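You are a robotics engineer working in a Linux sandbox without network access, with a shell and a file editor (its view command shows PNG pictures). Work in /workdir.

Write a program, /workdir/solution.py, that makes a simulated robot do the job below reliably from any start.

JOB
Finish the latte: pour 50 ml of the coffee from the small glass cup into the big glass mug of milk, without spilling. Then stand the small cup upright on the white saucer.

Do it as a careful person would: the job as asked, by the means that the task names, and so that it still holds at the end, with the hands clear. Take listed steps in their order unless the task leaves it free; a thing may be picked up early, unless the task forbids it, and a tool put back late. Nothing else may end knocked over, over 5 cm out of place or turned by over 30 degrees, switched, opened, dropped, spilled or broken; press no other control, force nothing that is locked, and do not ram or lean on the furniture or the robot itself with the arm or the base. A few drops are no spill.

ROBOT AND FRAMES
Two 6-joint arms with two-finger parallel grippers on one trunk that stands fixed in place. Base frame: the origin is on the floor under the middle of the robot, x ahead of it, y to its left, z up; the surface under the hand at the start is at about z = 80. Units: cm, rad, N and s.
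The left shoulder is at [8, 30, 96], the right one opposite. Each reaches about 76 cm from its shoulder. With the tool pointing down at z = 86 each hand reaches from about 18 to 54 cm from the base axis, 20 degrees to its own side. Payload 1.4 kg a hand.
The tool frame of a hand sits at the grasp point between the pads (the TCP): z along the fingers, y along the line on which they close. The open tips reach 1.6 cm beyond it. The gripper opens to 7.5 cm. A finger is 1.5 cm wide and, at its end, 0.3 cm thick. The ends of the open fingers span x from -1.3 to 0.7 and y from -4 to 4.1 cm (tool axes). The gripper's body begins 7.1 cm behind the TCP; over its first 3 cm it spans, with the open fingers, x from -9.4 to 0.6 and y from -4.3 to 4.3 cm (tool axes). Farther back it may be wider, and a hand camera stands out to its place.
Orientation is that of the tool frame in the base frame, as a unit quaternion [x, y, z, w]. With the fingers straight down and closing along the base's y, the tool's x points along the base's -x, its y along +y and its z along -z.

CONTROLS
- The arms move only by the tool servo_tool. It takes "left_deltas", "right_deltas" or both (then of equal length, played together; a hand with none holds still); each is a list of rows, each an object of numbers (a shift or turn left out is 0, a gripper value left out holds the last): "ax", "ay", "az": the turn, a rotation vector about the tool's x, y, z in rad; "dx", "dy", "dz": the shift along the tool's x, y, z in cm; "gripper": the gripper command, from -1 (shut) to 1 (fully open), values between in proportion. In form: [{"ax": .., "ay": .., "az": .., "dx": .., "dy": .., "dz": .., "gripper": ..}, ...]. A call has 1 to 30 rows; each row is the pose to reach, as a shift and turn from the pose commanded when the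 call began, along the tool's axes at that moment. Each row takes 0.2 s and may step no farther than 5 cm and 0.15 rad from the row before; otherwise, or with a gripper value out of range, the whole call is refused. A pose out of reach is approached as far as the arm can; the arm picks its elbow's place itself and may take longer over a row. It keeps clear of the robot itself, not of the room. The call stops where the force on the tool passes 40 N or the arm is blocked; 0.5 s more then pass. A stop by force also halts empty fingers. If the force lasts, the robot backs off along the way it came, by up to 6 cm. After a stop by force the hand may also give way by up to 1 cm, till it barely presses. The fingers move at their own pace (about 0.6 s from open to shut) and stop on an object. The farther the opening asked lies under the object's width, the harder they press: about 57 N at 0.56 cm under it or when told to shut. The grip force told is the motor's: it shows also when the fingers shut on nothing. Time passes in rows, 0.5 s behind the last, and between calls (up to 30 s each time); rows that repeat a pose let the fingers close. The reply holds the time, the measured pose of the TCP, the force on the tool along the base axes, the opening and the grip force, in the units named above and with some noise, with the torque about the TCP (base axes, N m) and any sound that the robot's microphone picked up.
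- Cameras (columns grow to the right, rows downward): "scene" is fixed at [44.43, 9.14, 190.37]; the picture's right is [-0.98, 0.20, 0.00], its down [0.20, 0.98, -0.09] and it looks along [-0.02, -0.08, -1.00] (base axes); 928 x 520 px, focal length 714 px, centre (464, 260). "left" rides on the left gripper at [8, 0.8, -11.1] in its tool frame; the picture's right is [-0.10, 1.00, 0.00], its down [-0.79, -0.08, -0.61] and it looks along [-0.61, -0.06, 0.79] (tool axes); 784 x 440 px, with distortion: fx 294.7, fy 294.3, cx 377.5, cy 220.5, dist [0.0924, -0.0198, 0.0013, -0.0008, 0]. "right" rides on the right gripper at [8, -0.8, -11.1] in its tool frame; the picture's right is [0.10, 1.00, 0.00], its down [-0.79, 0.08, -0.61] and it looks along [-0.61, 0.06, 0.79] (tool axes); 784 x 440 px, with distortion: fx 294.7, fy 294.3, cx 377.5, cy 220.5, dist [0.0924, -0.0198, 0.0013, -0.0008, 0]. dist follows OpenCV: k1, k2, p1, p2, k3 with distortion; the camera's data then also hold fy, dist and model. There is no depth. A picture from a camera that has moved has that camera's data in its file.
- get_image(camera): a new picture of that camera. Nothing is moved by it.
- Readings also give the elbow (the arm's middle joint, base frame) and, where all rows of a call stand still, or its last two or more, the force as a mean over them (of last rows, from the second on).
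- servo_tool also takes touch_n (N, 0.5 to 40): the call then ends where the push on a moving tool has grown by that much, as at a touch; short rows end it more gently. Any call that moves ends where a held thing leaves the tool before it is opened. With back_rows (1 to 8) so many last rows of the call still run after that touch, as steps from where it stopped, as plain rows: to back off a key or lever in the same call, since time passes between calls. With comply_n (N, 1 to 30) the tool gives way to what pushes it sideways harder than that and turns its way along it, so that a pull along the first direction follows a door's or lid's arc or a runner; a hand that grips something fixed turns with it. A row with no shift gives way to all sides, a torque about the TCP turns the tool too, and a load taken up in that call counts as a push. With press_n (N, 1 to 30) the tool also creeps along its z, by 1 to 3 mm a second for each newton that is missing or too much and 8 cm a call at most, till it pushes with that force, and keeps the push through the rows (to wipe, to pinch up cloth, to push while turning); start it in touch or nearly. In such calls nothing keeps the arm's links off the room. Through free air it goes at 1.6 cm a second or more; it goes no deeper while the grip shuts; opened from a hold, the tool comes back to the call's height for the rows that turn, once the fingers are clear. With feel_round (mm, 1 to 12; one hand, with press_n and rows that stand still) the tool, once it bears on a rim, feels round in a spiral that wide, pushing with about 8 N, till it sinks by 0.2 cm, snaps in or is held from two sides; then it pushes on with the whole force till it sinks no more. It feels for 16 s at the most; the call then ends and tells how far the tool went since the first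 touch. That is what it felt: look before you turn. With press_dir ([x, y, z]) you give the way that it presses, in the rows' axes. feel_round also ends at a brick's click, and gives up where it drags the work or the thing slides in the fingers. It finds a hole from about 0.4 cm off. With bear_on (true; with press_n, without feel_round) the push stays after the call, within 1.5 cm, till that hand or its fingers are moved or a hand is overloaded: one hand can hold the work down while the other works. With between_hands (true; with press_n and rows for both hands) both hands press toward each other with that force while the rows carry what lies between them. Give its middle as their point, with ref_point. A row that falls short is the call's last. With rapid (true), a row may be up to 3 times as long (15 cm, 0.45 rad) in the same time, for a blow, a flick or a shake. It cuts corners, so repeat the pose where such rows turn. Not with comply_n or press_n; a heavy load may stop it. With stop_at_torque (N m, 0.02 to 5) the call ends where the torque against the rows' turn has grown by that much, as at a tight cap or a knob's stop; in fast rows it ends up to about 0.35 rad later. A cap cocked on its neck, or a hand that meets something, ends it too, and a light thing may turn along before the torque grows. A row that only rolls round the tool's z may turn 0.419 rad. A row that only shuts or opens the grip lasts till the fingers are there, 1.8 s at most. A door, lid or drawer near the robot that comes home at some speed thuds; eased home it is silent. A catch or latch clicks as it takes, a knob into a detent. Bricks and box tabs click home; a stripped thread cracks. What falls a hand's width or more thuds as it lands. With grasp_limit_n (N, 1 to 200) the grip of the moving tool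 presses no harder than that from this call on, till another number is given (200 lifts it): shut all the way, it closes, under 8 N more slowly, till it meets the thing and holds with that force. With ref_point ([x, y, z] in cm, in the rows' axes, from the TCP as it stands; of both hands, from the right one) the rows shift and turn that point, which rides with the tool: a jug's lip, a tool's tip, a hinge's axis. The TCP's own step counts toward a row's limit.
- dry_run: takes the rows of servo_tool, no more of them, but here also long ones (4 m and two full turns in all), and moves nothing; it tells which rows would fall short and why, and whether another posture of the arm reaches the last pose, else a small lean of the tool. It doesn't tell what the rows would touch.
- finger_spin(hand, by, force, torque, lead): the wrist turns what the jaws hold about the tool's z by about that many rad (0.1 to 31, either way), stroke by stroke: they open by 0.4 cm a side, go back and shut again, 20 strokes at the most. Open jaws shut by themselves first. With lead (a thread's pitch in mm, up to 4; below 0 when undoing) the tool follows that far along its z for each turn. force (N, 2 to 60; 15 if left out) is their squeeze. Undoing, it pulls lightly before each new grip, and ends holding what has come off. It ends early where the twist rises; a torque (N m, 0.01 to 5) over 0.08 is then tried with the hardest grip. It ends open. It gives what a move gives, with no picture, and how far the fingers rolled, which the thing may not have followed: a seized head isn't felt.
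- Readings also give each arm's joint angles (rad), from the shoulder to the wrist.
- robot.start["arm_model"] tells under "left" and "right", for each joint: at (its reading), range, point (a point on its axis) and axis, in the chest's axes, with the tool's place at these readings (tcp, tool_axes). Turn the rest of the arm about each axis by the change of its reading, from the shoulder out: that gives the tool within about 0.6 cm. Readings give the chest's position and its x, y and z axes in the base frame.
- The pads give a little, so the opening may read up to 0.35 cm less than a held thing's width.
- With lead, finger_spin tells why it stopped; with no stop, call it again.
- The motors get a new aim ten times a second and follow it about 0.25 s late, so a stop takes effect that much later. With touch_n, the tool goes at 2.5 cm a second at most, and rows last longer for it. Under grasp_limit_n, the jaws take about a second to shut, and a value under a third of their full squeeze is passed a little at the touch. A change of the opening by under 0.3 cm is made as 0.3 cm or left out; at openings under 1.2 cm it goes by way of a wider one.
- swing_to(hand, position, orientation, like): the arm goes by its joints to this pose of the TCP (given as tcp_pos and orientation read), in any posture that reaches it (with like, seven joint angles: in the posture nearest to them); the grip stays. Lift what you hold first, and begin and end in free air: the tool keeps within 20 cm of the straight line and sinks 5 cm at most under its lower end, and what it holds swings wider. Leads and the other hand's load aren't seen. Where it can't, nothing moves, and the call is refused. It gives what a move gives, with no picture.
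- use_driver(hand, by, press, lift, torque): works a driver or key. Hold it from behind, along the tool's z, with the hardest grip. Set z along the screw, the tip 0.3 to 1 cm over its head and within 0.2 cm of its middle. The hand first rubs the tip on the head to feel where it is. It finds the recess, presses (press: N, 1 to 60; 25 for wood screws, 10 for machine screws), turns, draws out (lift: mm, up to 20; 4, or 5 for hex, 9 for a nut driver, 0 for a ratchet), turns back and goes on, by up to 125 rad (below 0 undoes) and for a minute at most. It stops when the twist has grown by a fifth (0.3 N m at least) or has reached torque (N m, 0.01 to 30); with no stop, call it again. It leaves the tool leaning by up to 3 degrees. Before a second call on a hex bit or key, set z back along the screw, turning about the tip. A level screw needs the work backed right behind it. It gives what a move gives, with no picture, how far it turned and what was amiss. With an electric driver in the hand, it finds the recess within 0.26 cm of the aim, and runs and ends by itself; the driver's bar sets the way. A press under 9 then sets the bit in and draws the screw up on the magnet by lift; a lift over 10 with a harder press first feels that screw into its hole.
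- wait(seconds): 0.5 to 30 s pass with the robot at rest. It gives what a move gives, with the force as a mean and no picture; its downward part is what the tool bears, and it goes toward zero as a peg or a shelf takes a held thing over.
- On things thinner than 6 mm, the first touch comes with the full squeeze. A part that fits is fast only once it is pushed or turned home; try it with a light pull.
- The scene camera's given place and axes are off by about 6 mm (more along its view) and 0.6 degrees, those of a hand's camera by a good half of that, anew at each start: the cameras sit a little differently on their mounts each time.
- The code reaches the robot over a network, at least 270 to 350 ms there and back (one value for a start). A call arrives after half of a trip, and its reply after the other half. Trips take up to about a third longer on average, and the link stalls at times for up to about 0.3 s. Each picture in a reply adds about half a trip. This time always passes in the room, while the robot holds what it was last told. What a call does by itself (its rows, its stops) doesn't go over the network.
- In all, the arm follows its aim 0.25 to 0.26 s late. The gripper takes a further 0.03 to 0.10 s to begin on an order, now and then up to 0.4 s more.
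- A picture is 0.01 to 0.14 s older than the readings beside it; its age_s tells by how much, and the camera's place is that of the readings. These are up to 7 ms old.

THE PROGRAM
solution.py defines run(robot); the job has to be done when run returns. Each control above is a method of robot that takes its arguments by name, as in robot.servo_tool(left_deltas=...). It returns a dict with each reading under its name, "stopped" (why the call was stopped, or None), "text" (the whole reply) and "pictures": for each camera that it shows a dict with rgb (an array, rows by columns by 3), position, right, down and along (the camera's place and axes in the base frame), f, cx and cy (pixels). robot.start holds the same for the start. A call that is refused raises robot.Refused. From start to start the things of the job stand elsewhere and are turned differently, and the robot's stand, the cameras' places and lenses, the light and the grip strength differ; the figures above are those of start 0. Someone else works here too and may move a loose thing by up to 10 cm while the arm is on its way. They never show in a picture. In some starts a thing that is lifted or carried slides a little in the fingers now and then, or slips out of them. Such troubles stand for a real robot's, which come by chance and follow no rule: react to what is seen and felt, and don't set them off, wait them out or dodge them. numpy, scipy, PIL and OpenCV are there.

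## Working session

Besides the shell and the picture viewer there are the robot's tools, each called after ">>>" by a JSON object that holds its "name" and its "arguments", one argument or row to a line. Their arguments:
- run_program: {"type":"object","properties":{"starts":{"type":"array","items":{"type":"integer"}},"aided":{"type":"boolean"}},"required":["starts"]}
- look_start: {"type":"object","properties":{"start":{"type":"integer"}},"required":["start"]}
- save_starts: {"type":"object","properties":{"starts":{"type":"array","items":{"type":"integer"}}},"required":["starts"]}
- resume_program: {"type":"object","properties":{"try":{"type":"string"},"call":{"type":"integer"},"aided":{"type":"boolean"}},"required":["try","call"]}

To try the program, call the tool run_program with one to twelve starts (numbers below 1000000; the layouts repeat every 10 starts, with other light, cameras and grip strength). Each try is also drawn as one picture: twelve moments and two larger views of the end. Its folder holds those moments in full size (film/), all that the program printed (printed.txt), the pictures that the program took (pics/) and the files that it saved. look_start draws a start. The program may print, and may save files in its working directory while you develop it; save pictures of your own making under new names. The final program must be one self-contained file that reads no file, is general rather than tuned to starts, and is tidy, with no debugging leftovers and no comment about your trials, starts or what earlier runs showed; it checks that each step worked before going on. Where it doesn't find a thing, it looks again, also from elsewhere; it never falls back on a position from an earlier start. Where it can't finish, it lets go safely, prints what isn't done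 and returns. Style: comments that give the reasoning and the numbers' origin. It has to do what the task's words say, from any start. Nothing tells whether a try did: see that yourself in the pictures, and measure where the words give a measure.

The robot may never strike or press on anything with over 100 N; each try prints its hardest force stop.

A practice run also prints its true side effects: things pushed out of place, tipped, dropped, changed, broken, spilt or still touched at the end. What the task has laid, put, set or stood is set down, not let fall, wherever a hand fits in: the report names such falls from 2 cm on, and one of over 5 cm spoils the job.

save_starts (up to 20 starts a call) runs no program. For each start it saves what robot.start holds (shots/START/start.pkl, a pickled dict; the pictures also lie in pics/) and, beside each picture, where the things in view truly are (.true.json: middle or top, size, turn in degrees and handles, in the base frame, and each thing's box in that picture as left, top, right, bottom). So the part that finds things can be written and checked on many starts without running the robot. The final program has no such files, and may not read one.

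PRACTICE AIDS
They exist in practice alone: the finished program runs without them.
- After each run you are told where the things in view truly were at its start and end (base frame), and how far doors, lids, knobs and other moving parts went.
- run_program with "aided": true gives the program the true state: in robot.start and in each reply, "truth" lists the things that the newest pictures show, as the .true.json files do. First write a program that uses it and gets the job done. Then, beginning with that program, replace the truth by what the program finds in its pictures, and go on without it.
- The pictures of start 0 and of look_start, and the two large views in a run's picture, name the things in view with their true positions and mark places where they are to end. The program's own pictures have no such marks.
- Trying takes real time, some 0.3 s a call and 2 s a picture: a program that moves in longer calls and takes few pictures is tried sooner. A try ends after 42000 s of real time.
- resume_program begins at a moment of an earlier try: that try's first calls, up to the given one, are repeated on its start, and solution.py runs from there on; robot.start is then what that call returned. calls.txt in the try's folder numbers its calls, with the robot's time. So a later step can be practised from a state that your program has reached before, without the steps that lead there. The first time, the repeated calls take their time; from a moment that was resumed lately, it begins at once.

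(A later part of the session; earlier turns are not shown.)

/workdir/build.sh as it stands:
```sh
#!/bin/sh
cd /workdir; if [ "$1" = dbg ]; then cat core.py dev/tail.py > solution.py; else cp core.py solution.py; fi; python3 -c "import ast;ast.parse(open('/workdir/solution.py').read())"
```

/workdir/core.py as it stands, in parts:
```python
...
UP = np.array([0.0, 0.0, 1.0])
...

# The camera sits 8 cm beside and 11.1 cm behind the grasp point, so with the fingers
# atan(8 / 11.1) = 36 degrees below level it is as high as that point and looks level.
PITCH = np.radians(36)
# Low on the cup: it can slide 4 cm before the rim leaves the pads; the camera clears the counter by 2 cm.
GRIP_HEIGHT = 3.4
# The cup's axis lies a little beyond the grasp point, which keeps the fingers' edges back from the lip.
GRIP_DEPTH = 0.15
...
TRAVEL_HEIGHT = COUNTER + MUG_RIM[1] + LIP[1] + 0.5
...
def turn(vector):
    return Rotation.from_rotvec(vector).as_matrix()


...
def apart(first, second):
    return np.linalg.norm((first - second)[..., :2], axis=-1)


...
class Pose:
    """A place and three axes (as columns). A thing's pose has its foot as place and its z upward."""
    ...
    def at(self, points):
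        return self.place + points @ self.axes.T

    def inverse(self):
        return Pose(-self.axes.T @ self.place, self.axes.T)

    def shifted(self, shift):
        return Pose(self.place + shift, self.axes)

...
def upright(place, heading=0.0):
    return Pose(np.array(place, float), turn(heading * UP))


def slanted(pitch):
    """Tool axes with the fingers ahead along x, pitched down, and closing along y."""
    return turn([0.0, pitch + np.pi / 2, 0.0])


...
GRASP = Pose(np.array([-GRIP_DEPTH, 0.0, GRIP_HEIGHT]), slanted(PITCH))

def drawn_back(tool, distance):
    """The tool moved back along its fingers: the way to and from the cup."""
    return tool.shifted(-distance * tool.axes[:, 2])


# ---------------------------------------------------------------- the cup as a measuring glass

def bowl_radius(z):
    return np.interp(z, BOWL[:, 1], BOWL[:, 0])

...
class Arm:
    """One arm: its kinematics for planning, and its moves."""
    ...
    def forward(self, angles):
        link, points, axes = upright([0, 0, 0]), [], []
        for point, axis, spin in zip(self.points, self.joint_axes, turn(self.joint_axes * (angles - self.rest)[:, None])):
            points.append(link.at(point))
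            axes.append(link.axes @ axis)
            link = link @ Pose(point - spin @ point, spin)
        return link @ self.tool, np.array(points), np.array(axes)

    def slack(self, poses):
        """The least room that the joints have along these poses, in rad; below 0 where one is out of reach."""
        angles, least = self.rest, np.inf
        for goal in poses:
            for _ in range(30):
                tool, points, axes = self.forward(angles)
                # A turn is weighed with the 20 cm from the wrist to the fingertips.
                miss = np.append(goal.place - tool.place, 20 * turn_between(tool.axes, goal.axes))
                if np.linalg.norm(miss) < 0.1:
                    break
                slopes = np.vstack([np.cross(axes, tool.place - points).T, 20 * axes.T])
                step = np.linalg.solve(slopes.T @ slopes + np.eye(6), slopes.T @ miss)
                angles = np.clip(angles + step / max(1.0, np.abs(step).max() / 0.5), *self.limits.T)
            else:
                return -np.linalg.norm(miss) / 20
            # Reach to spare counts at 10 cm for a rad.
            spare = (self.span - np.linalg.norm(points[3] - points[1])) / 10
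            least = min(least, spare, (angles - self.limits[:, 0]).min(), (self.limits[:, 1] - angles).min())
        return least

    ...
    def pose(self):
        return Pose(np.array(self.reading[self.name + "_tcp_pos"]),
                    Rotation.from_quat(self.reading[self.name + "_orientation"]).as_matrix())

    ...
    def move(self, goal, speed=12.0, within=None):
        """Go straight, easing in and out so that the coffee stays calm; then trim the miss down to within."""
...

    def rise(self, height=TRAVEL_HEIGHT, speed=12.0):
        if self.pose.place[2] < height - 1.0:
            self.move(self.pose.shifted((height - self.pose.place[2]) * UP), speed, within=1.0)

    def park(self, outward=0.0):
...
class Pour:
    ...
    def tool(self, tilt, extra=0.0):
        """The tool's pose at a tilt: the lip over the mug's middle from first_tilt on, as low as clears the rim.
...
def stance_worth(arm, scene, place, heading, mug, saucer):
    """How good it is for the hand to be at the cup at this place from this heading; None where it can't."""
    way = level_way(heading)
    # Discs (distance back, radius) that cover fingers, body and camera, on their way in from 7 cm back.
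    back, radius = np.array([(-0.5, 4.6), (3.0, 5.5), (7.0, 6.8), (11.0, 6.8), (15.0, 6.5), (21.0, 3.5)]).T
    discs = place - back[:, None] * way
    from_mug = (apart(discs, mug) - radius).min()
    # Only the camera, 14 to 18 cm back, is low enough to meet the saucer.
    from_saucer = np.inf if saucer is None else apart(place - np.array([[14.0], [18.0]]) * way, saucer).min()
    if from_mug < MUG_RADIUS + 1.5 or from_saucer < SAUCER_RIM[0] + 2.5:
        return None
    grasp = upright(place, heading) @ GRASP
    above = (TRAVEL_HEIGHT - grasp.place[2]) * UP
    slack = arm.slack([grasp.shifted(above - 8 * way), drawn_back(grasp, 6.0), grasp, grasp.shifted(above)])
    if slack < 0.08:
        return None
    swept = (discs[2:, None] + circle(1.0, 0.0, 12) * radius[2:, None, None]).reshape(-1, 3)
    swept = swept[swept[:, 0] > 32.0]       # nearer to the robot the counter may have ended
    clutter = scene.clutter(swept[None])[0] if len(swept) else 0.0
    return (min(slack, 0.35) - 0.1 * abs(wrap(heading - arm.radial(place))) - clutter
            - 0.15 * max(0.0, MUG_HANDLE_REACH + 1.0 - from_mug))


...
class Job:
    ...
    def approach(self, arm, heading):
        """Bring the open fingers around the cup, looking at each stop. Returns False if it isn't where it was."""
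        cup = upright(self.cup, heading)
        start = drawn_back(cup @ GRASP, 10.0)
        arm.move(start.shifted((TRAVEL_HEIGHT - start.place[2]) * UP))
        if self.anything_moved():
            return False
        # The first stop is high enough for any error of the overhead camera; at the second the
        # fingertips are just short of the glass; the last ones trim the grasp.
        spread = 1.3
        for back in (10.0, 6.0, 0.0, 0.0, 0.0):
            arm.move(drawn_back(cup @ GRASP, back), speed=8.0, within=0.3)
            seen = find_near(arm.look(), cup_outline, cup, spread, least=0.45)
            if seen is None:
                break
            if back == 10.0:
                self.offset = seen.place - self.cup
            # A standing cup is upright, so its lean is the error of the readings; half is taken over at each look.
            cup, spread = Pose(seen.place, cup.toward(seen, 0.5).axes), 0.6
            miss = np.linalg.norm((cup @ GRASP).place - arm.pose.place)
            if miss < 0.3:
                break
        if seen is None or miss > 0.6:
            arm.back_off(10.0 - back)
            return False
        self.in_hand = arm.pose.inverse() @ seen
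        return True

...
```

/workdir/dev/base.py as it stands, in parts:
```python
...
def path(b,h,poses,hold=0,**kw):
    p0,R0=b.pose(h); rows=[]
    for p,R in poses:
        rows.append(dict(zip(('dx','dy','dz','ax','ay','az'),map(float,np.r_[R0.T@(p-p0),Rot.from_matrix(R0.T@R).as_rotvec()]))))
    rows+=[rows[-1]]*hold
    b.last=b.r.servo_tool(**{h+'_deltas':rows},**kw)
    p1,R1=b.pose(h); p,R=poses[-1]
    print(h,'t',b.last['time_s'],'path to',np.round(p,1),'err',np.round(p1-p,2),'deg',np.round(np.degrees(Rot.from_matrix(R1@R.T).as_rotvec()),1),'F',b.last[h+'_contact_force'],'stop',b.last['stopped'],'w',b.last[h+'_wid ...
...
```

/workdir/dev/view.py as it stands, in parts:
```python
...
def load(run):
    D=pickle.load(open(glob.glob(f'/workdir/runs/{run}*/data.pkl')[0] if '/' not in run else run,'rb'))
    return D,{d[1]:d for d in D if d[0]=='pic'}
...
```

View /workdir/dev/c.png

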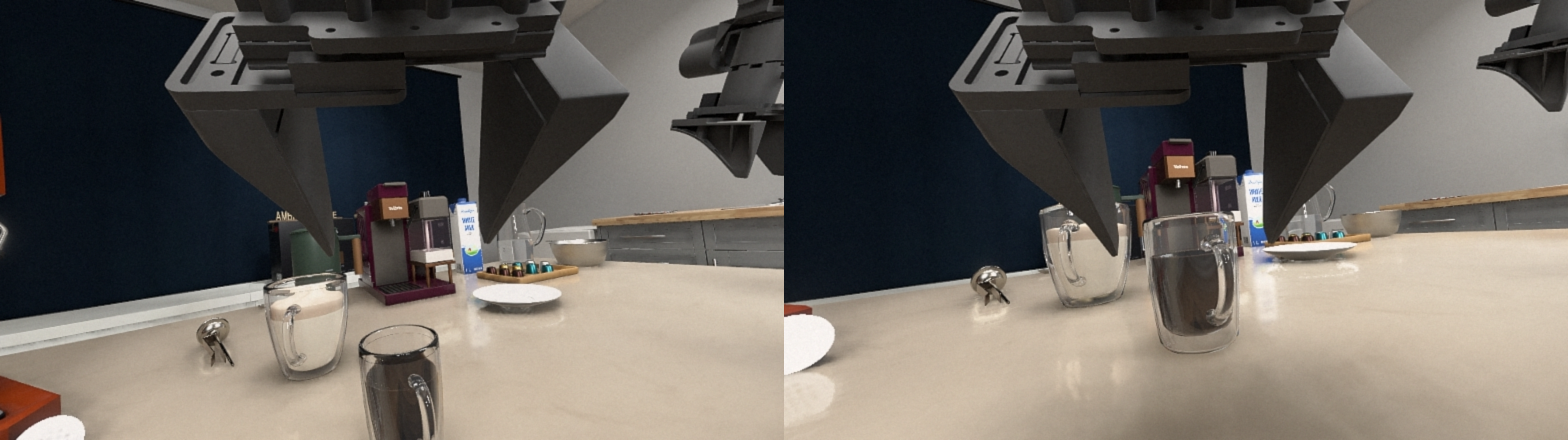

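```bash
cd /workdir; cat core.py > solution.py; cat >> solution.py <<'E'


def run(robot):
    a=Arm(robot,'left'); out=open('dry.txt','w')
    def rows(poses):
        back=a.pose.inverse()
        return [dict(zip(("dx","dy","dz","ax","ay","az"),np.append((back@p).place,Rotation.from_matrix((back@p).axes).as_rotvec()).tolist())) for p in poses]
    g=upright([35.5,20.7,80],np.radians(-23))@GRASP
    r=robot.dry_run(left_deltas=rows([drawn_back(g,10).shifted(u*UP) for u in (9,7,5,3,1,0)]+[drawn_back(g,b) for b in (9,8,7,6,3,0)]))
    print({k:v for k,v in r.items() if k not in('pictures','truth')})
E
```

```text
(no output)
```

>>> {"name": "run_program", "arguments": {
  "starts": [8],
  "aided": true
}}

```text
start 8: the program ran to its end; ended at 0 s after 1 calls; force stops 0; side effects: none; picture: runs/017_start8/film.png
truly, at the start (base frame, cm): small glass cup middle [34.1, 21.6, 83.8], turned 170.0 degrees; double-wall glass mug middle [52.0, 25.1, 85.2], turned 155.0 degrees; saucer middle [55.8, -12.1, 81.0], turned 15.0 degrees; used vanilla coffee capsule middle [51.7, 43.7, 81.4], turned -86.0 degrees; steam wand middle [57.1, 50.8, 94.0], turned to 0.0 degrees (shut 0.0, open 72.0); steam machine drip tray middle [54.2, 53.3, 82.8], turned -55.0 degrees; steam machine brew button middle [53.8, 49.7, 103.1], slid to -0.0 (shut 0.0, open 0.2); decaf coffee capsule middle [67.4, -36.6, 81.8], turned 55.0 degrees; cup size dial middle [53.2, 49.5, 106.3], turned to -50.0 degrees (shut -50.0, open 50.0); dark coffee capsule middle [68.3, -27.1, 81.8], turned -38.0 degrees; folding cup shelf middle [50.1, 57.9, 94.5], turned to 92.0 degrees (shut 0.0, open 92.0); milk thermometer middle [67.9, 34.0, 81.2], turned 103.0 degrees;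 steam machine power switch middle [64.2, 53.2, 87.3], turned to 22.0 degrees (shut -22.0, open 22.0); mild coffee capsule middle [72.7, -31.9, 81.8], turned 104.0 degrees; decaf coffee capsule middle [72.3, -36.8, 81.8], turned -180.0 degrees; dark coffee capsule middle [72.8, -27.5, 81.8], turned 62.0 degrees
truly, at the end (base frame, cm): small glass cup middle [34.1, 21.6, 83.8], turned 170.0 degrees; double-wall glass mug middle [52.0, 25.1, 85.2], turned 155.0 degrees; saucer middle [55.8, -12.1, 81.0], turned 15.0 degrees; used vanilla coffee capsule middle [51.7, 43.7, 81.4], turned -86.0 degrees; steam wand middle [57.1, 50.8, 94.0], turned to 0.0 degrees (shut 0.0, open 72.0); steam machine drip tray middle [54.2, 53.3, 82.8], turned -55.0 degrees; steam machine brew button middle [53.8, 49.7, 103.1], slid to -0.0 (shut 0.0, open 0.2); decaf coffee capsule middle [67.4, -36.6, 81.8], turned 55.0 degrees; cup size dial middle [53.2, 49.5, 106.3], turned to -50.0 degrees (shut -50.0, open 50.0); dark coffee capsule middle [68.3, -27.1, 81.8], turned -38.0 degrees; folding cup shelf middle [50.1, 57.9, 94.5], turned to 92.0 degrees (shut 0.0, open 92.0); milk thermometer middle [67.9, 34.0, 81.2], turned 103.0 degrees; steam machine power switch middle [64.2, 53.2, 87.3], turned to 22.0 degrees (shut -22.0, open 22.0); mild coffee capsule middle [72.7, -31.9, 81.8], turned 104.0 degrees; decaf coffee capsule middle [72.3, -36.8, 81.8], turned -180.0 degrees; dark coffee capsule middle [72.8, -27.5, 81.8], turned 62.0 degrees
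truly, parts that move: steam wand turns from 0 (shut) to 72 (open) degrees: 0 at the start, 0 to 0 on the way, 0 at the end; steam machine brew button slides from 0 (shut) to 2 (open) mm: -0 at the start, -0 to -0 on the way, -0 at the end; cup size dial turns from -50 (shut) to 50 (open) degrees: -50 at the start, -50 to -50 on the way, -50 at the end; folding cup shelf turns from 0 (shut) to 92 (open) degrees: 92 at the start, 92 to 92 on the way, 92 at the end; steam machine power switch turns from -22 (shut) to 22 (open) degrees: 22 at the start, 22 to 22 on the way, 22 at the end
{'stopped': None, 'text': 'every row is in reach', 'every row is in reach': ''}
```

```bash
cd /workdir; cat core.py > solution.py; cat >> solution.py <<'E'


def run(robot):
    import pickle
    a=Arm(robot,'left')
    def rows(poses):
        back=a.pose.inverse()
        return [dict(zip(("dx","dy","dz","ax","ay","az"),np.append((back@p).place,Rotation.from_matrix((back@p).axes).as_rotvec()).tolist())) for p in poses]
    g=upright([35.5,20.7,80],np.radians(-23))@GRASP
    r=robot.dry_run(left_deltas=rows([drawn_back(g,10).shifted(u*UP) for u in (7,5,3,1,0)]+[drawn_back(g,b) for b in (9,8,7,6,3,0)]))
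    print(r['text'])
    a.move(drawn_back(g,10),8.0); print(a.reading['text'][:1500])
E
```

```text
(no output)
```

>>> {"name": "resume_program", "arguments": {
  "try": "016_start8",
  "call": 6,
  "aided": true
}}

```text
start 8: the program ran to its end; ended at 18 s after 2 calls; force stops 0; side effects: none; picture: runs/018_start8/film.png
truly, at the start (base frame, cm): small glass cup middle [34.1, 21.6, 83.8], turned 170.0 degrees; double-wall glass mug middle [52.0, 25.1, 85.2], turned 155.0 degrees; saucer middle [55.8, -12.1, 81.0], turned 15.0 degrees; used vanilla coffee capsule middle [51.7, 43.7, 81.4], turned -86.0 degrees; steam wand middle [57.1, 50.8, 94.0], turned to 0.0 degrees (shut 0.0, open 72.0); steam machine drip tray middle [54.2, 53.3, 82.8], turned -55.0 degrees; steam machine brew button middle [53.8, 49.7, 103.1], slid to -0.0 (shut 0.0, open 0.2); decaf coffee capsule middle [67.4, -36.6, 81.8], turned 55.0 degrees; cup size dial middle [53.2, 49.5, 106.3], turned to -50.0 degrees (shut -50.0, open 50.0); dark coffee capsule middle [68.3, -27.1, 81.8], turned -38.0 degrees; folding cup shelf middle [50.1, 57.9, 94.5], turned to 92.0 degrees (shut 0.0, open 92.0); milk thermometer middle [67.9, 34.0, 81.2], turned 103.0 degrees; steam machine power switch middle [64.2, 53.2, 87.3], turned to 22.0 degrees (shut -22.0, open 22.0); mild coffee capsule middle [72.7, -31.9, 81.8], turned 104.0 degrees; decaf coffee capsule middle [72.3, -36.8, 81.8], turned -180.0 degrees; dark coffee capsule middle [72.8, -27.5, 81.8], turned 62.0 degrees
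truly, at the end (base frame, cm): small glass cup middle [34.1, 21.6, 83.8], turned 170.0 degrees; double-wall glass mug middle [52.0, 25.1, 85.2], turned 155.0 degrees; saucer middle [55.8, -12.1, 81.0], turned 15.0 degrees; used vanilla coffee capsule middle [51.7, 43.7, 81.4], turned -86.0 degrees; steam machine brew button middle [53.8, 49.7, 103.1], slid to -0.0 (shut 0.0, open 0.2); cup size dial middle [53.2, 49.5, 106.3], turned to -50.0 degrees (shut -50.0, open 50.0); decaf coffee capsule middle [67.4, -36.6, 81.8], turned 55.0 degrees; steam wand middle [57.1, 50.8, 94.0], turned to 0.0 degrees (shut 0.0, open 72.0); folding cup shelf middle [50.1, 57.9, 94.5], turned to 92.0 degrees (shut 0.0, open 92.0); dark coffee capsule middle [68.3, -27.1, 81.8], turned -38.0 degrees; steam machine drip tray middle [54.2, 53.3, 82.8], turned -55.0 degrees; vanilla coffee capsule middle [72.2, -41.9, 81.8], turned 105.0 degrees; decaf coffee capsule middle [72.3, -36.8, 81.8], turned -180.0 degrees
truly, parts that move: steam wand turns from 0 (shut) to 72 (open) degrees: 0 at the start, 0 to 0 on the way, 0 at the end; steam machine brew button slides from 0 (shut) to 2 (open) mm: -0 at the start, -0 to -0 on the way, -0 at the end; cup size dial turns from -50 (shut) to 50 (open) degrees: -50 at the start, -50 to -50 on the way, -50 at the end; folding cup shelf turns from 0 (shut) to 92 (open) degrees: 92 at the start, 92 to 92 on the way, 92 at the end; steam machine power switch turns from -22 (shut) to 22 (open) degrees: 22 at the start, 22 to 22 on the way, 22 at the end
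left hand would fall short: row 2, 9 (row 2: the arm would meet the robot's body; short by 0.5 cm and 0.0 rad; another posture of the arm reaches the last pose)
time_s: 18.3
left_tcp_pos: [27.76, 23.74, 96.37]
left_orientation: [0.176, 0.873, -0.088, 0.446]
left_contact_force: [1.4, -0.7, 2.8]
left_ft_torque: [0.05, 0.07, 0.04]
left_width: 7.5
left_grasp_force: 0.0
left_joint angles: [0.178, -0.93, 0.0, 2.649, 0.49, 1.396, -0.133]
left_elbow: [-12.91, 33.4, 111.8]
left hand out of reach, approached as far as the arm can: row 3 (row 3: the arm would meet the robot's body; short by 0.3 cm and 0.0 rad)
right_tcp_pos: [32.05, -38.86, 99.81]
right_orientation: [0.098, 0.979, -0.018, 0.175]
right_contact_force: [2.9, -0.7, 1.5]
right_ft_torque: [-0.01, 0.05, -0.05]
right_width: 7.5
right_grasp_force: 0.2
right_joint angles: [-0.335, -0.145, 0.0, 1.887, 1.047, 1.524, -0.129]
right_elbow: [4.29, -29.41, 122.1]
left joints allow a turn about the tool's z of: [2.094, 0.0]
chest position: [-0.01, 0.01, 96.02]
chest axes: [[1.0, 0.0, 0.0], [0.0, 1.0, 0.0], [0.0, 0.0, 1.0]]
```

```bash
cd /workdir; cat core.py > solution.py; cat >> solution.py <<'E'


def run(robot):
    import re
    a=Arm(robot,'left'); out=open('dry.txt','w')
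    def rows(poses):
        back=a.pose.inverse()
        return [dict(zip(("dx","dy","dz","ax","ay","az"),np.append((back@p).place,Rotation.from_matrix((back@p).axes).as_rotvec()).tolist())) for p in poses]
    cam=np.array([8,0.8,-11.1])
    for y,h in ((30,0),(30,-25),(30,-60),(24,-20),(24,10),(17,-20),(17,10),(8,-30),(8,0),(36,-40)):
        line=f'y {y} h {h}: '
        for z in (83.4,86,88,90,93,96,99):
            A=turn(np.radians(h)*UP)@slanted(PITCH); X=np.arange(24,9.4,-0.5)
            P=[Pose(np.array([x,y,z])-A@cam,A) for x in X]
            t=robot.dry_run(left_deltas=rows(P))['text']; print(y,h,z,t,file=out)
            m=re.search(r'\(row (\d+): ([^;)]*)',t)
            line+=f' z{z}:'+(f'{X[int(m[1])-1]}'+('B' if 'body' in m[2] else 'o') if m else '-')
        print(line)
E
```

```text
(no output)
```

>>> {"name": "run_program", "arguments": {
  "starts": [8],
  "aided": true
}}

```text
start 8: the program ran to its end; ended at 26 s after 70 calls; force stops 0; side effects: none; picture: runs/019_start8/film.png
truly, at the start (base frame, cm): small glass cup middle [34.1, 21.6, 83.8], turned 170.0 degrees; double-wall glass mug middle [52.0, 25.1, 85.2], turned 155.0 degrees; saucer middle [55.8, -12.1, 81.0], turned 15.0 degrees; used vanilla coffee capsule middle [51.7, 43.7, 81.4], turned -86.0 degrees; steam wand middle [57.1, 50.8, 94.0], turned to 0.0 degrees (shut 0.0, open 72.0); steam machine drip tray middle [54.2, 53.3, 82.8], turned -55.0 degrees; steam machine brew button middle [53.8, 49.7, 103.1], slid to -0.0 (shut 0.0, open 0.2); decaf coffee capsule middle [67.4, -36.6, 81.8], turned 55.0 degrees; cup size dial middle [53.2, 49.5, 106.3], turned to -50.0 degrees (shut -50.0, open 50.0); dark coffee capsule middle [68.3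, -27.1, 81.8], turned -38.0 degrees; folding cup shelf middle [50.1, 57.9, 94.5], turned to 92.0 degrees (shut 0.0, open 92.0); milk thermometer middle [67.9, 34.0, 81.2], turned 103.0 degrees; steam machine power switch middle [64.2, 53.2, 87.3], turned to 22.0 degrees (shut -22.0, open 22.0); mild coffee capsule middle [72.7, -31.9, 81.8], turned 104.0 degrees; decaf coffee capsule middle [72.3, -36.8, 81.8], turned -180.0 degrees; dark coffee capsule middle [72.8, -27.5, 81.8], turned 62.0 degrees
truly, at the end (base frame, cm): small glass cup middle [34.1, 21.6, 83.8], turned 170.0 degrees; double-wall glass mug middle [52.0, 25.1, 85.2], turned 155.0 degrees; saucer middle [55.8, -12.1, 81.0], turned 15.0 degrees; used vanilla coffee capsule middle [51.7, 43.7, 81.4], turned -86.0 degrees; steam wand middle [57.1, 50.8, 94.0], turned to 0.0 degrees (shut 0.0, open 72.0); steam machine drip tray middle [54.2, 53.3, 82.8], turned -55.0 degrees; steam machine brew button middle [53.8, 49.7, 103.1], slid to -0.0 (shut 0.0, open 0.2); decaf coffee capsule middle [67.4, -36.6, 81.8], turned 55.0 degrees; cup size dial middle [53.2, 49.5, 106.3], turned to -50.0 degrees (shut -50.0, open 50.0); dark coffee capsule middle [68.3, -27.1, 81.8], turned -38.0 degrees; folding cup shelf middle [50.1, 57.9, 94.5], turned to 92.0 degrees (shut 0.0, open 92.0); milk thermometer middle [67.9, 34.0, 81.2], turned 103.0 degrees; steam machine power switch middle [64.2, 53.2, 87.3], turned to 22.0 degrees (shut -22.0, open 22.0); mild coffee capsule middle [72.7, -31.9, 81.8], turned 104.0 degrees; decaf coffee capsule middle [72.3, -36.8, 81.8], turned -180.0 degrees; dark coffee capsule middle [72.8, -27.5, 81.8], turned 62.0 degrees
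truly, parts that move: steam wand turns from 0 (shut) to 72 (open) degrees: 0 at the start, 0 to 0 on the way, 0 at the end; steam machine brew button slides from 0 (shut) to 2 (open) mm: -0 at the start, -0 to -0 on the way, -0 at the end; cup size dial turns from -50 (shut) to 50 (open) degrees: -50 at the start, -50 to -50 on the way, -50 at the end; folding cup shelf turns from 0 (shut) to 92 (open) degrees: 92 at the start, 92 to 92 on the way, 92 at the end; steam machine power switch turns from -22 (shut) to 22 (open) degrees: 22 at the start, 22 to 22 on the way, 22 at the end
y 30 h 0:  z83.4:18.0B z86:18.0B z88:12.0B z90:12.0B z93:14.5B z96:15.0B z99:14.0B
y 30 h -25:  z83.4:18.5B z86:18.0B z88:12.5B z90:12.0B z93:15.0B z96:15.0B z99:14.0B
y 30 h -60:  z83.4:18.0B z86:18.0B z88:12.0B z90:12.0B z93:13.5B z96:13.5B z99:12.5B
y 24 h -20:  z83.4:18.5B z86:18.5B z88:12.0B z90:11.5B z93:12.5B z96:13.0B z99:11.5B
y 24 h 10:  z83.4:18.0B z86:18.0B z88:12.0B z90:11.0B z93:12.0B z96:13.0B z99:11.0B
y 17 h -20:  z83.4:18.5B z86:18.5B z88:- z90:- z93:- z96:- z99:-
y 17 h 10:  z83.4:18.0B z86:18.0B z88:- z90:- z93:- z96:- z99:-
y 8 h -30:  z83.4:18.5B z86:18.0B z88:- z90:- z93:- z96:- z99:-
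y 8 h 0:  z83.4:18.0B z86:18.0B z88:- z90:- z93:- z96:- z99:-
y 36 h -40:  z83.4:18.5B z86:18.0B z88:11.5B z90:10.5B z93:10.0B z96:10.5B z99:-
```

```bash
cd /workdir; python3 - <<'E'
s=open('core.py').read()
def rep(a,b):
    global s
    assert s.count(a)==1,(s.count(a),a); s=s.replace(a,b)
rep('''# The camera sits 8 cm beside and 11.1 cm behind the grasp point, so with the fingers
# atan(8 / 11.1) = 36 degrees below level it is as high as that point and looks level.
PITCH''','''# The hand's camera, in tool axes. With the fingers atan(8 / 11.1) = 36 degrees below
# level it is as high as the grasp point and looks level.
CAMERA = np.array([8.0, 0.0, -11.1])
PITCH''')
rep('''    """The tool moved back along its fingers: the way to and from the cup."""
    return tool.shifted(-distance * tool.axes[:, 2])
''','''    """The tool moved back along its fingers: the way to and from the cup.

    Within 9 cm of the robot's platform it also pitches down, which lifts the camera over that.
    """
    dip = distance * np.interp(tool.at(CAMERA)[0] - PLATFORM_FRONT, (4.0, 9.0), (0.04, 0.0))
    axes = turn(dip * tool.axes[:, 1]) @ tool.axes
    return Pose(tool.place - distance * axes[:, 2], axes)
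''')
rep('''PITCH = np.radians(36)
''','''PITCH = np.radians(36)
# Where dry_run keeps that camera out: behind and under these, and this near to the shoulder.
PLATFORM_FRONT, PLATFORM_TOP, SHOULDER_RADIUS = 18.5, 87.5, 7.5
''')
rep('''        """The least room that the joints have along these poses, in rad; below 0 where one is out of reach."""''',
'''        """The least room that the arm has along these poses, in rad; below 0 where one is out of reach."""''')
rep('''            # Reach to spare counts at 10 cm for a rad.
            spare = (self.span - np.linalg.norm(points[3] - points[1])) / 10
''','''            # Reach to spare and the camera's room from the robot's body count at 10 cm for a rad.
            camera = goal.at(CAMERA)
            spare = min(self.span - np.linalg.norm(points[3] - points[1]), apart(camera, points[1]) - SHOULDER_RADIUS,
                        max(camera[0] - PLATFORM_FRONT, camera[2] - PLATFORM_TOP)) / 10
''')
rep('''    above = (TRAVEL_HEIGHT - grasp.place[2]) * UP
    slack = arm.slack([grasp.shifted(above - 8 * way), drawn_back(grasp, 6.0), grasp, grasp.shifted(above)])
''','''    way_in = [drawn_back(grasp, distance) for distance in (10.0, 6.0, 3.0, 0.0)]
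    slack = arm.slack([raised(way_in[0])] + way_in + [raised(grasp)])
''')
rep('''def drawn_back(tool, distance):''','''def raised(tool):
    return tool.shifted((TRAVEL_HEIGHT - tool.place[2]) * UP)


def drawn_back(tool, distance):''')
rep('''        start = drawn_back(cup @ GRASP, 10.0)
        arm.move(start.shifted((TRAVEL_HEIGHT - start.place[2]) * UP))
''','''        arm.move(raised(drawn_back(cup @ GRASP, 10.0)))
''')
rep('''    def rise(self, height=TRAVEL_HEIGHT, speed=12.0):
        if self.pose.place[2] < height - 1.0:
            self.move(self.pose.shifted((height - self.pose.place[2]) * UP), speed, within=1.0)
''','''    def rise(self, speed=12.0):
        if self.pose.place[2] < TRAVEL_HEIGHT - 1.0:
            self.move(raised(self.pose), speed, within=1.0)
''')
open('core.py','w').write(s)
E
cat dev/t5.py; ./build.sh dbg; time python3 dev/t5.py; python3 - <<'E'
import sys,pickle; sys.path.insert(0,'/workdir')
from core import *
class R: start=pickle.load(open('/workdir/shots/8/start.pkl','rb'))
a=Arm(R,'left'); print(a.forward(a.rest)[1][:2])
for dx in (0,-1,-2,-3):
  for h in (-30,-20,-10,0):
    g=upright([35.5+dx,20.7,80],np.radians(h))@GRASP; w=[drawn_back(g,d) for d in (10,6,3,0)]
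    print(dx,h,[round(a.slack([p]),2) for p in [raised(w[0])]+w+[raised(g)]],np.round(w[0].at(CAMERA),1))
E
```

```text
import sys,pickle,time; sys.path.insert(0,'/workdir')
from core import *
class R: pass
for s in range(10):
    r=R(); r.start=pickle.load(open(f'shots/{s}/start.pkl','rb')); j=Job(r); t=time.time()
    sc=j.scene=Overhead(r.start['pictures']['scene']); j.saucer=sc.find('saucer'); j.mug=sc.find('mug',clear_of=j.saucer); j.cup=sc.find('cup'); j.handle=sc.handle_heading(j.cup); t1=time.time()
    arm,h=j.choose_grasp(True); rel=wrap(j.handle-h); t2=time.time()
    p,w=plan_pour(arm,j.mug,rel,GRASP.inverse())
    print(s,arm.name,'az %.0f (radial %.0f) handle rel %.0f | pour az %.0f skew %.0f worth %.2f'%(*np.degrees([h,arm.radial(j.cup),rel,p.heading,p.skew]),w),'lip h',[round((p.tool(t)@p.in_hand).at(p.lip)[2]-90.4,1).item() for t in np.radians([0,30,45,60,75,85])],'saucer',[j.plan_stance(a) is not None for a in j.arms],'%.1f %.1f'%(t1-t,t2-t1))
a=j.arms[0]; print([a.slack([Pose(np.array([32-o,39+o,98.]),turn(.2*UP)@slanted(np.radians(70)))]) for o in (0,4,8)],[a.slack([upright([38-o,24+2*o,93.3],a.radial(np.array([38-o,24+2*o,0])))@GRASP]) for o in (4,8)])
print(volume_under(5.3),volume_under(7.6),[round(np.degrees(tilt_that_keeps(v)),1) for v in (90,69,48,30,19,10,5)])
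0 left az -80 (radial -35) handle rel -28 | pour az 18 skew 45 worth 0.29 lip h [8.6, 7.0, 5.6, 3.8, 2.9, 2.2] saucer [False, True] 3.4 0.7
1 left az -51 (radial -46) handle rel -174 | pour az 27 skew 45 worth 0.30 lip h [8.6, 7.0, 5.6, 3.8, 2.9, 2.2] saucer [False, True] 2.9 1.0
2 left az -4 (radial -34) handle rel -173 | pour az 17 skew 45 worth 0.30 lip h [8.6, 7.0, 5.6, 3.8, 2.9, 2.2] saucer [False, True] 2.4 1.2
3 left az 37 (radial -28) handle rel -163 | pour az 19 skew 45 worth 0.30 lip h [8.6, 7.0, 5.6, 3.8, 2.9, 2.2] saucer [True, True] 2.1 0.3
4 left az -19 (radial -34) handle rel -23 | pour az 15 skew 45 worth 0.25 lip h [8.6, 7.0, 5.6, 3.8, 2.9, 2.2] saucer [False, True] 2.4 0.4
5 left az 24 (radial -36) handle rel 42 | pour az -43 skew -45 worth 0.30 lip h [8.6, 7.0, 5.6, 3.8, 2.9, 2.2] saucer [False, True] 2.4 0.7
6 left az -69 (radial -29) handle rel -177 | pour az 21 skew 45 worth 0.30 lip h [8.6, 7.0, 5.6, 3.8, 2.9, 2.2] saucer [False, True] 2.6 0.9
7 left az -95 (radial -40) handle rel -25 | pour az 2 skew 53 worth 0.19 lip h [8.6, 7.0, 5.6, 4.1, 3.0, 2.3] saucer [False, True] 2.3 2.5
8 left az -23 (radial -18) handle rel -172 | pour az 23 skew 45 worth 0.30 lip h [8.6, 7.0, 5.6, 3.8, 2.9, 2.2] saucer [True, True] 2.9 0.6
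9 left az -65 (radial -30) handle rel 170 | pour az 26 skew 45 worth 0.30 lip h [8.6, 7.0, 5.6, 3.8, 2.9, 2.2] saucer [False, True] 2.8 0.9
[np.float64(0.5529981130283609), np.float64(0.521024293595111), np.float64(0.4789883053949475)] [np.float64(0.4738234429570317), np.float64(0.2663761841905178)]
69.1483035344524 113.62664334589059 [np.float64(25.7), np.float64(43.0), np.float64(55.2), np.float64(64.0), np.float64(70.0), np.float64(75.9), np.float64(80.0)]
[[ 5.99 30.01 91.93]
 [ 7.99 30.02 96.02]]
0 -30 [np.float64(0.36), np.float64(0.36), np.float64(0.29), np.float64(0.26), np.float64(0.2), np.float64(0.63)] [19.1 30.2 95.8]
0 -20 [np.float64(0.36), np.float64(0.36), np.float64(0.38), np.float64(0.2), np.float64(0.18), np.float64(0.61)] [18.7 26.8 97.3]
0 -10 [np.float64(0.39), np.float64(0.39), np.float64(0.38), np.float64(0.13), np.float64(0.19), np.float64(0.62)] [17.9 23.8 97.3]
0 0 [np.float64(0.54), np.float64(0.54), np.float64(0.38), np.float64(0.11), np.float64(0.22), np.float64(0.65)] [17.6 20.7 97.3]
-1 -30 [np.float64(0.35), np.float64(0.35), np.float64(0.38), np.float64(0.22), np.float64(0.16), np.float64(0.61)] [19.  29.7 97.3]
-1 -20 [np.float64(0.26), np.float64(0.26), np.float64(0.32), np.float64(0.1), np.float64(0.14), np.float64(0.59)] [17.7 26.8 97.3]
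-1 -10 [np.float64(0.31), np.float64(0.31), np.float64(0.36), np.float64(0.03), np.float64(0.15), np.float64(0.6)] [16.9 23.8 97.3]
-1 0 [np.float64(0.47), np.float64(0.47), np.float64(0.38), np.float64(0.01), np.float64(0.19), np.float64(0.63)] [16.6 20.7 97.3]
-2 -30 [np.float64(0.26), np.float64(0.26), np.float64(0.31), np.float64(0.12), np.float64(0.13), np.float64(0.59)] [18.  29.6 97.3]
-2 -20 [np.float64(0.17), np.float64(0.17), np.float64(0.22), np.float64(0.0), np.float64(0.11), np.float64(0.57)] [16.7 26.8 97.3]
-2 -10 [np.float64(0.22), np.float64(0.22), np.float64(0.27), np.float64(-0.04), np.float64(0.12), np.float64(0.58)] [15.9 23.8 97.3]
-2 0 [np.float64(0.4), np.float64(0.4), np.float64(0.38), np.float64(-0.04), np.float64(0.12), np.float64(0.61)] [15.6 20.7 97.3]
-3 -30 [np.float64(0.16), np.float64(0.16), np.float64(0.21), np.float64(0.02), np.float64(0.09), np.float64(0.52)] [17.  29.6 97.3]
-3 -20 [np.float64(0.07), np.float64(0.07), np.float64(0.13), np.float64(-0.04), np.float64(0.08), np.float64(0.48)] [15.7 26.8 97.3]
-3 -10 [np.float64(0.14), np.float64(0.14), np.float64(0.19), np.float64(-0.04), np.float64(0.04), np.float64(0.51)] [14.9 23.8 97.3]
-3 0 [np.float64(0.33), np.float64(0.33), np.float64(0.37), np.float64(-0.04), np.float64(0.02), np.float64(0.59)] [14.6 20.7 97.3]
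real	0m38.078s
user	0m32.799s
sys	0m5.998s
```

```bash
cd /workdir; python3 - <<'E'
s=open('core.py').read()
def rep(a,b):
    global s
    assert s.count(a)==1,(s.count(a),a); s=s.replace(a,b)
rep('''    dip = distance * np.interp(tool.at(CAMERA)[0] - PLATFORM_FRONT, (4.0, 9.0), (0.04, 0.0))
''','''    dip = min(distance / 6.0, 1.0) * np.interp(tool.at(CAMERA)[0] - PLATFORM_FRONT, (3.0, 9.0), (0.4, 0.0))
''')
rep('''for distance in (10.0, 6.0, 3.0, 0.0)]''','''for distance in (10.0, 6.0, 2.0, 0.0)]''')
open('core.py','w').write(s)
E
./build.sh dbg
```

```text
(no output)
```

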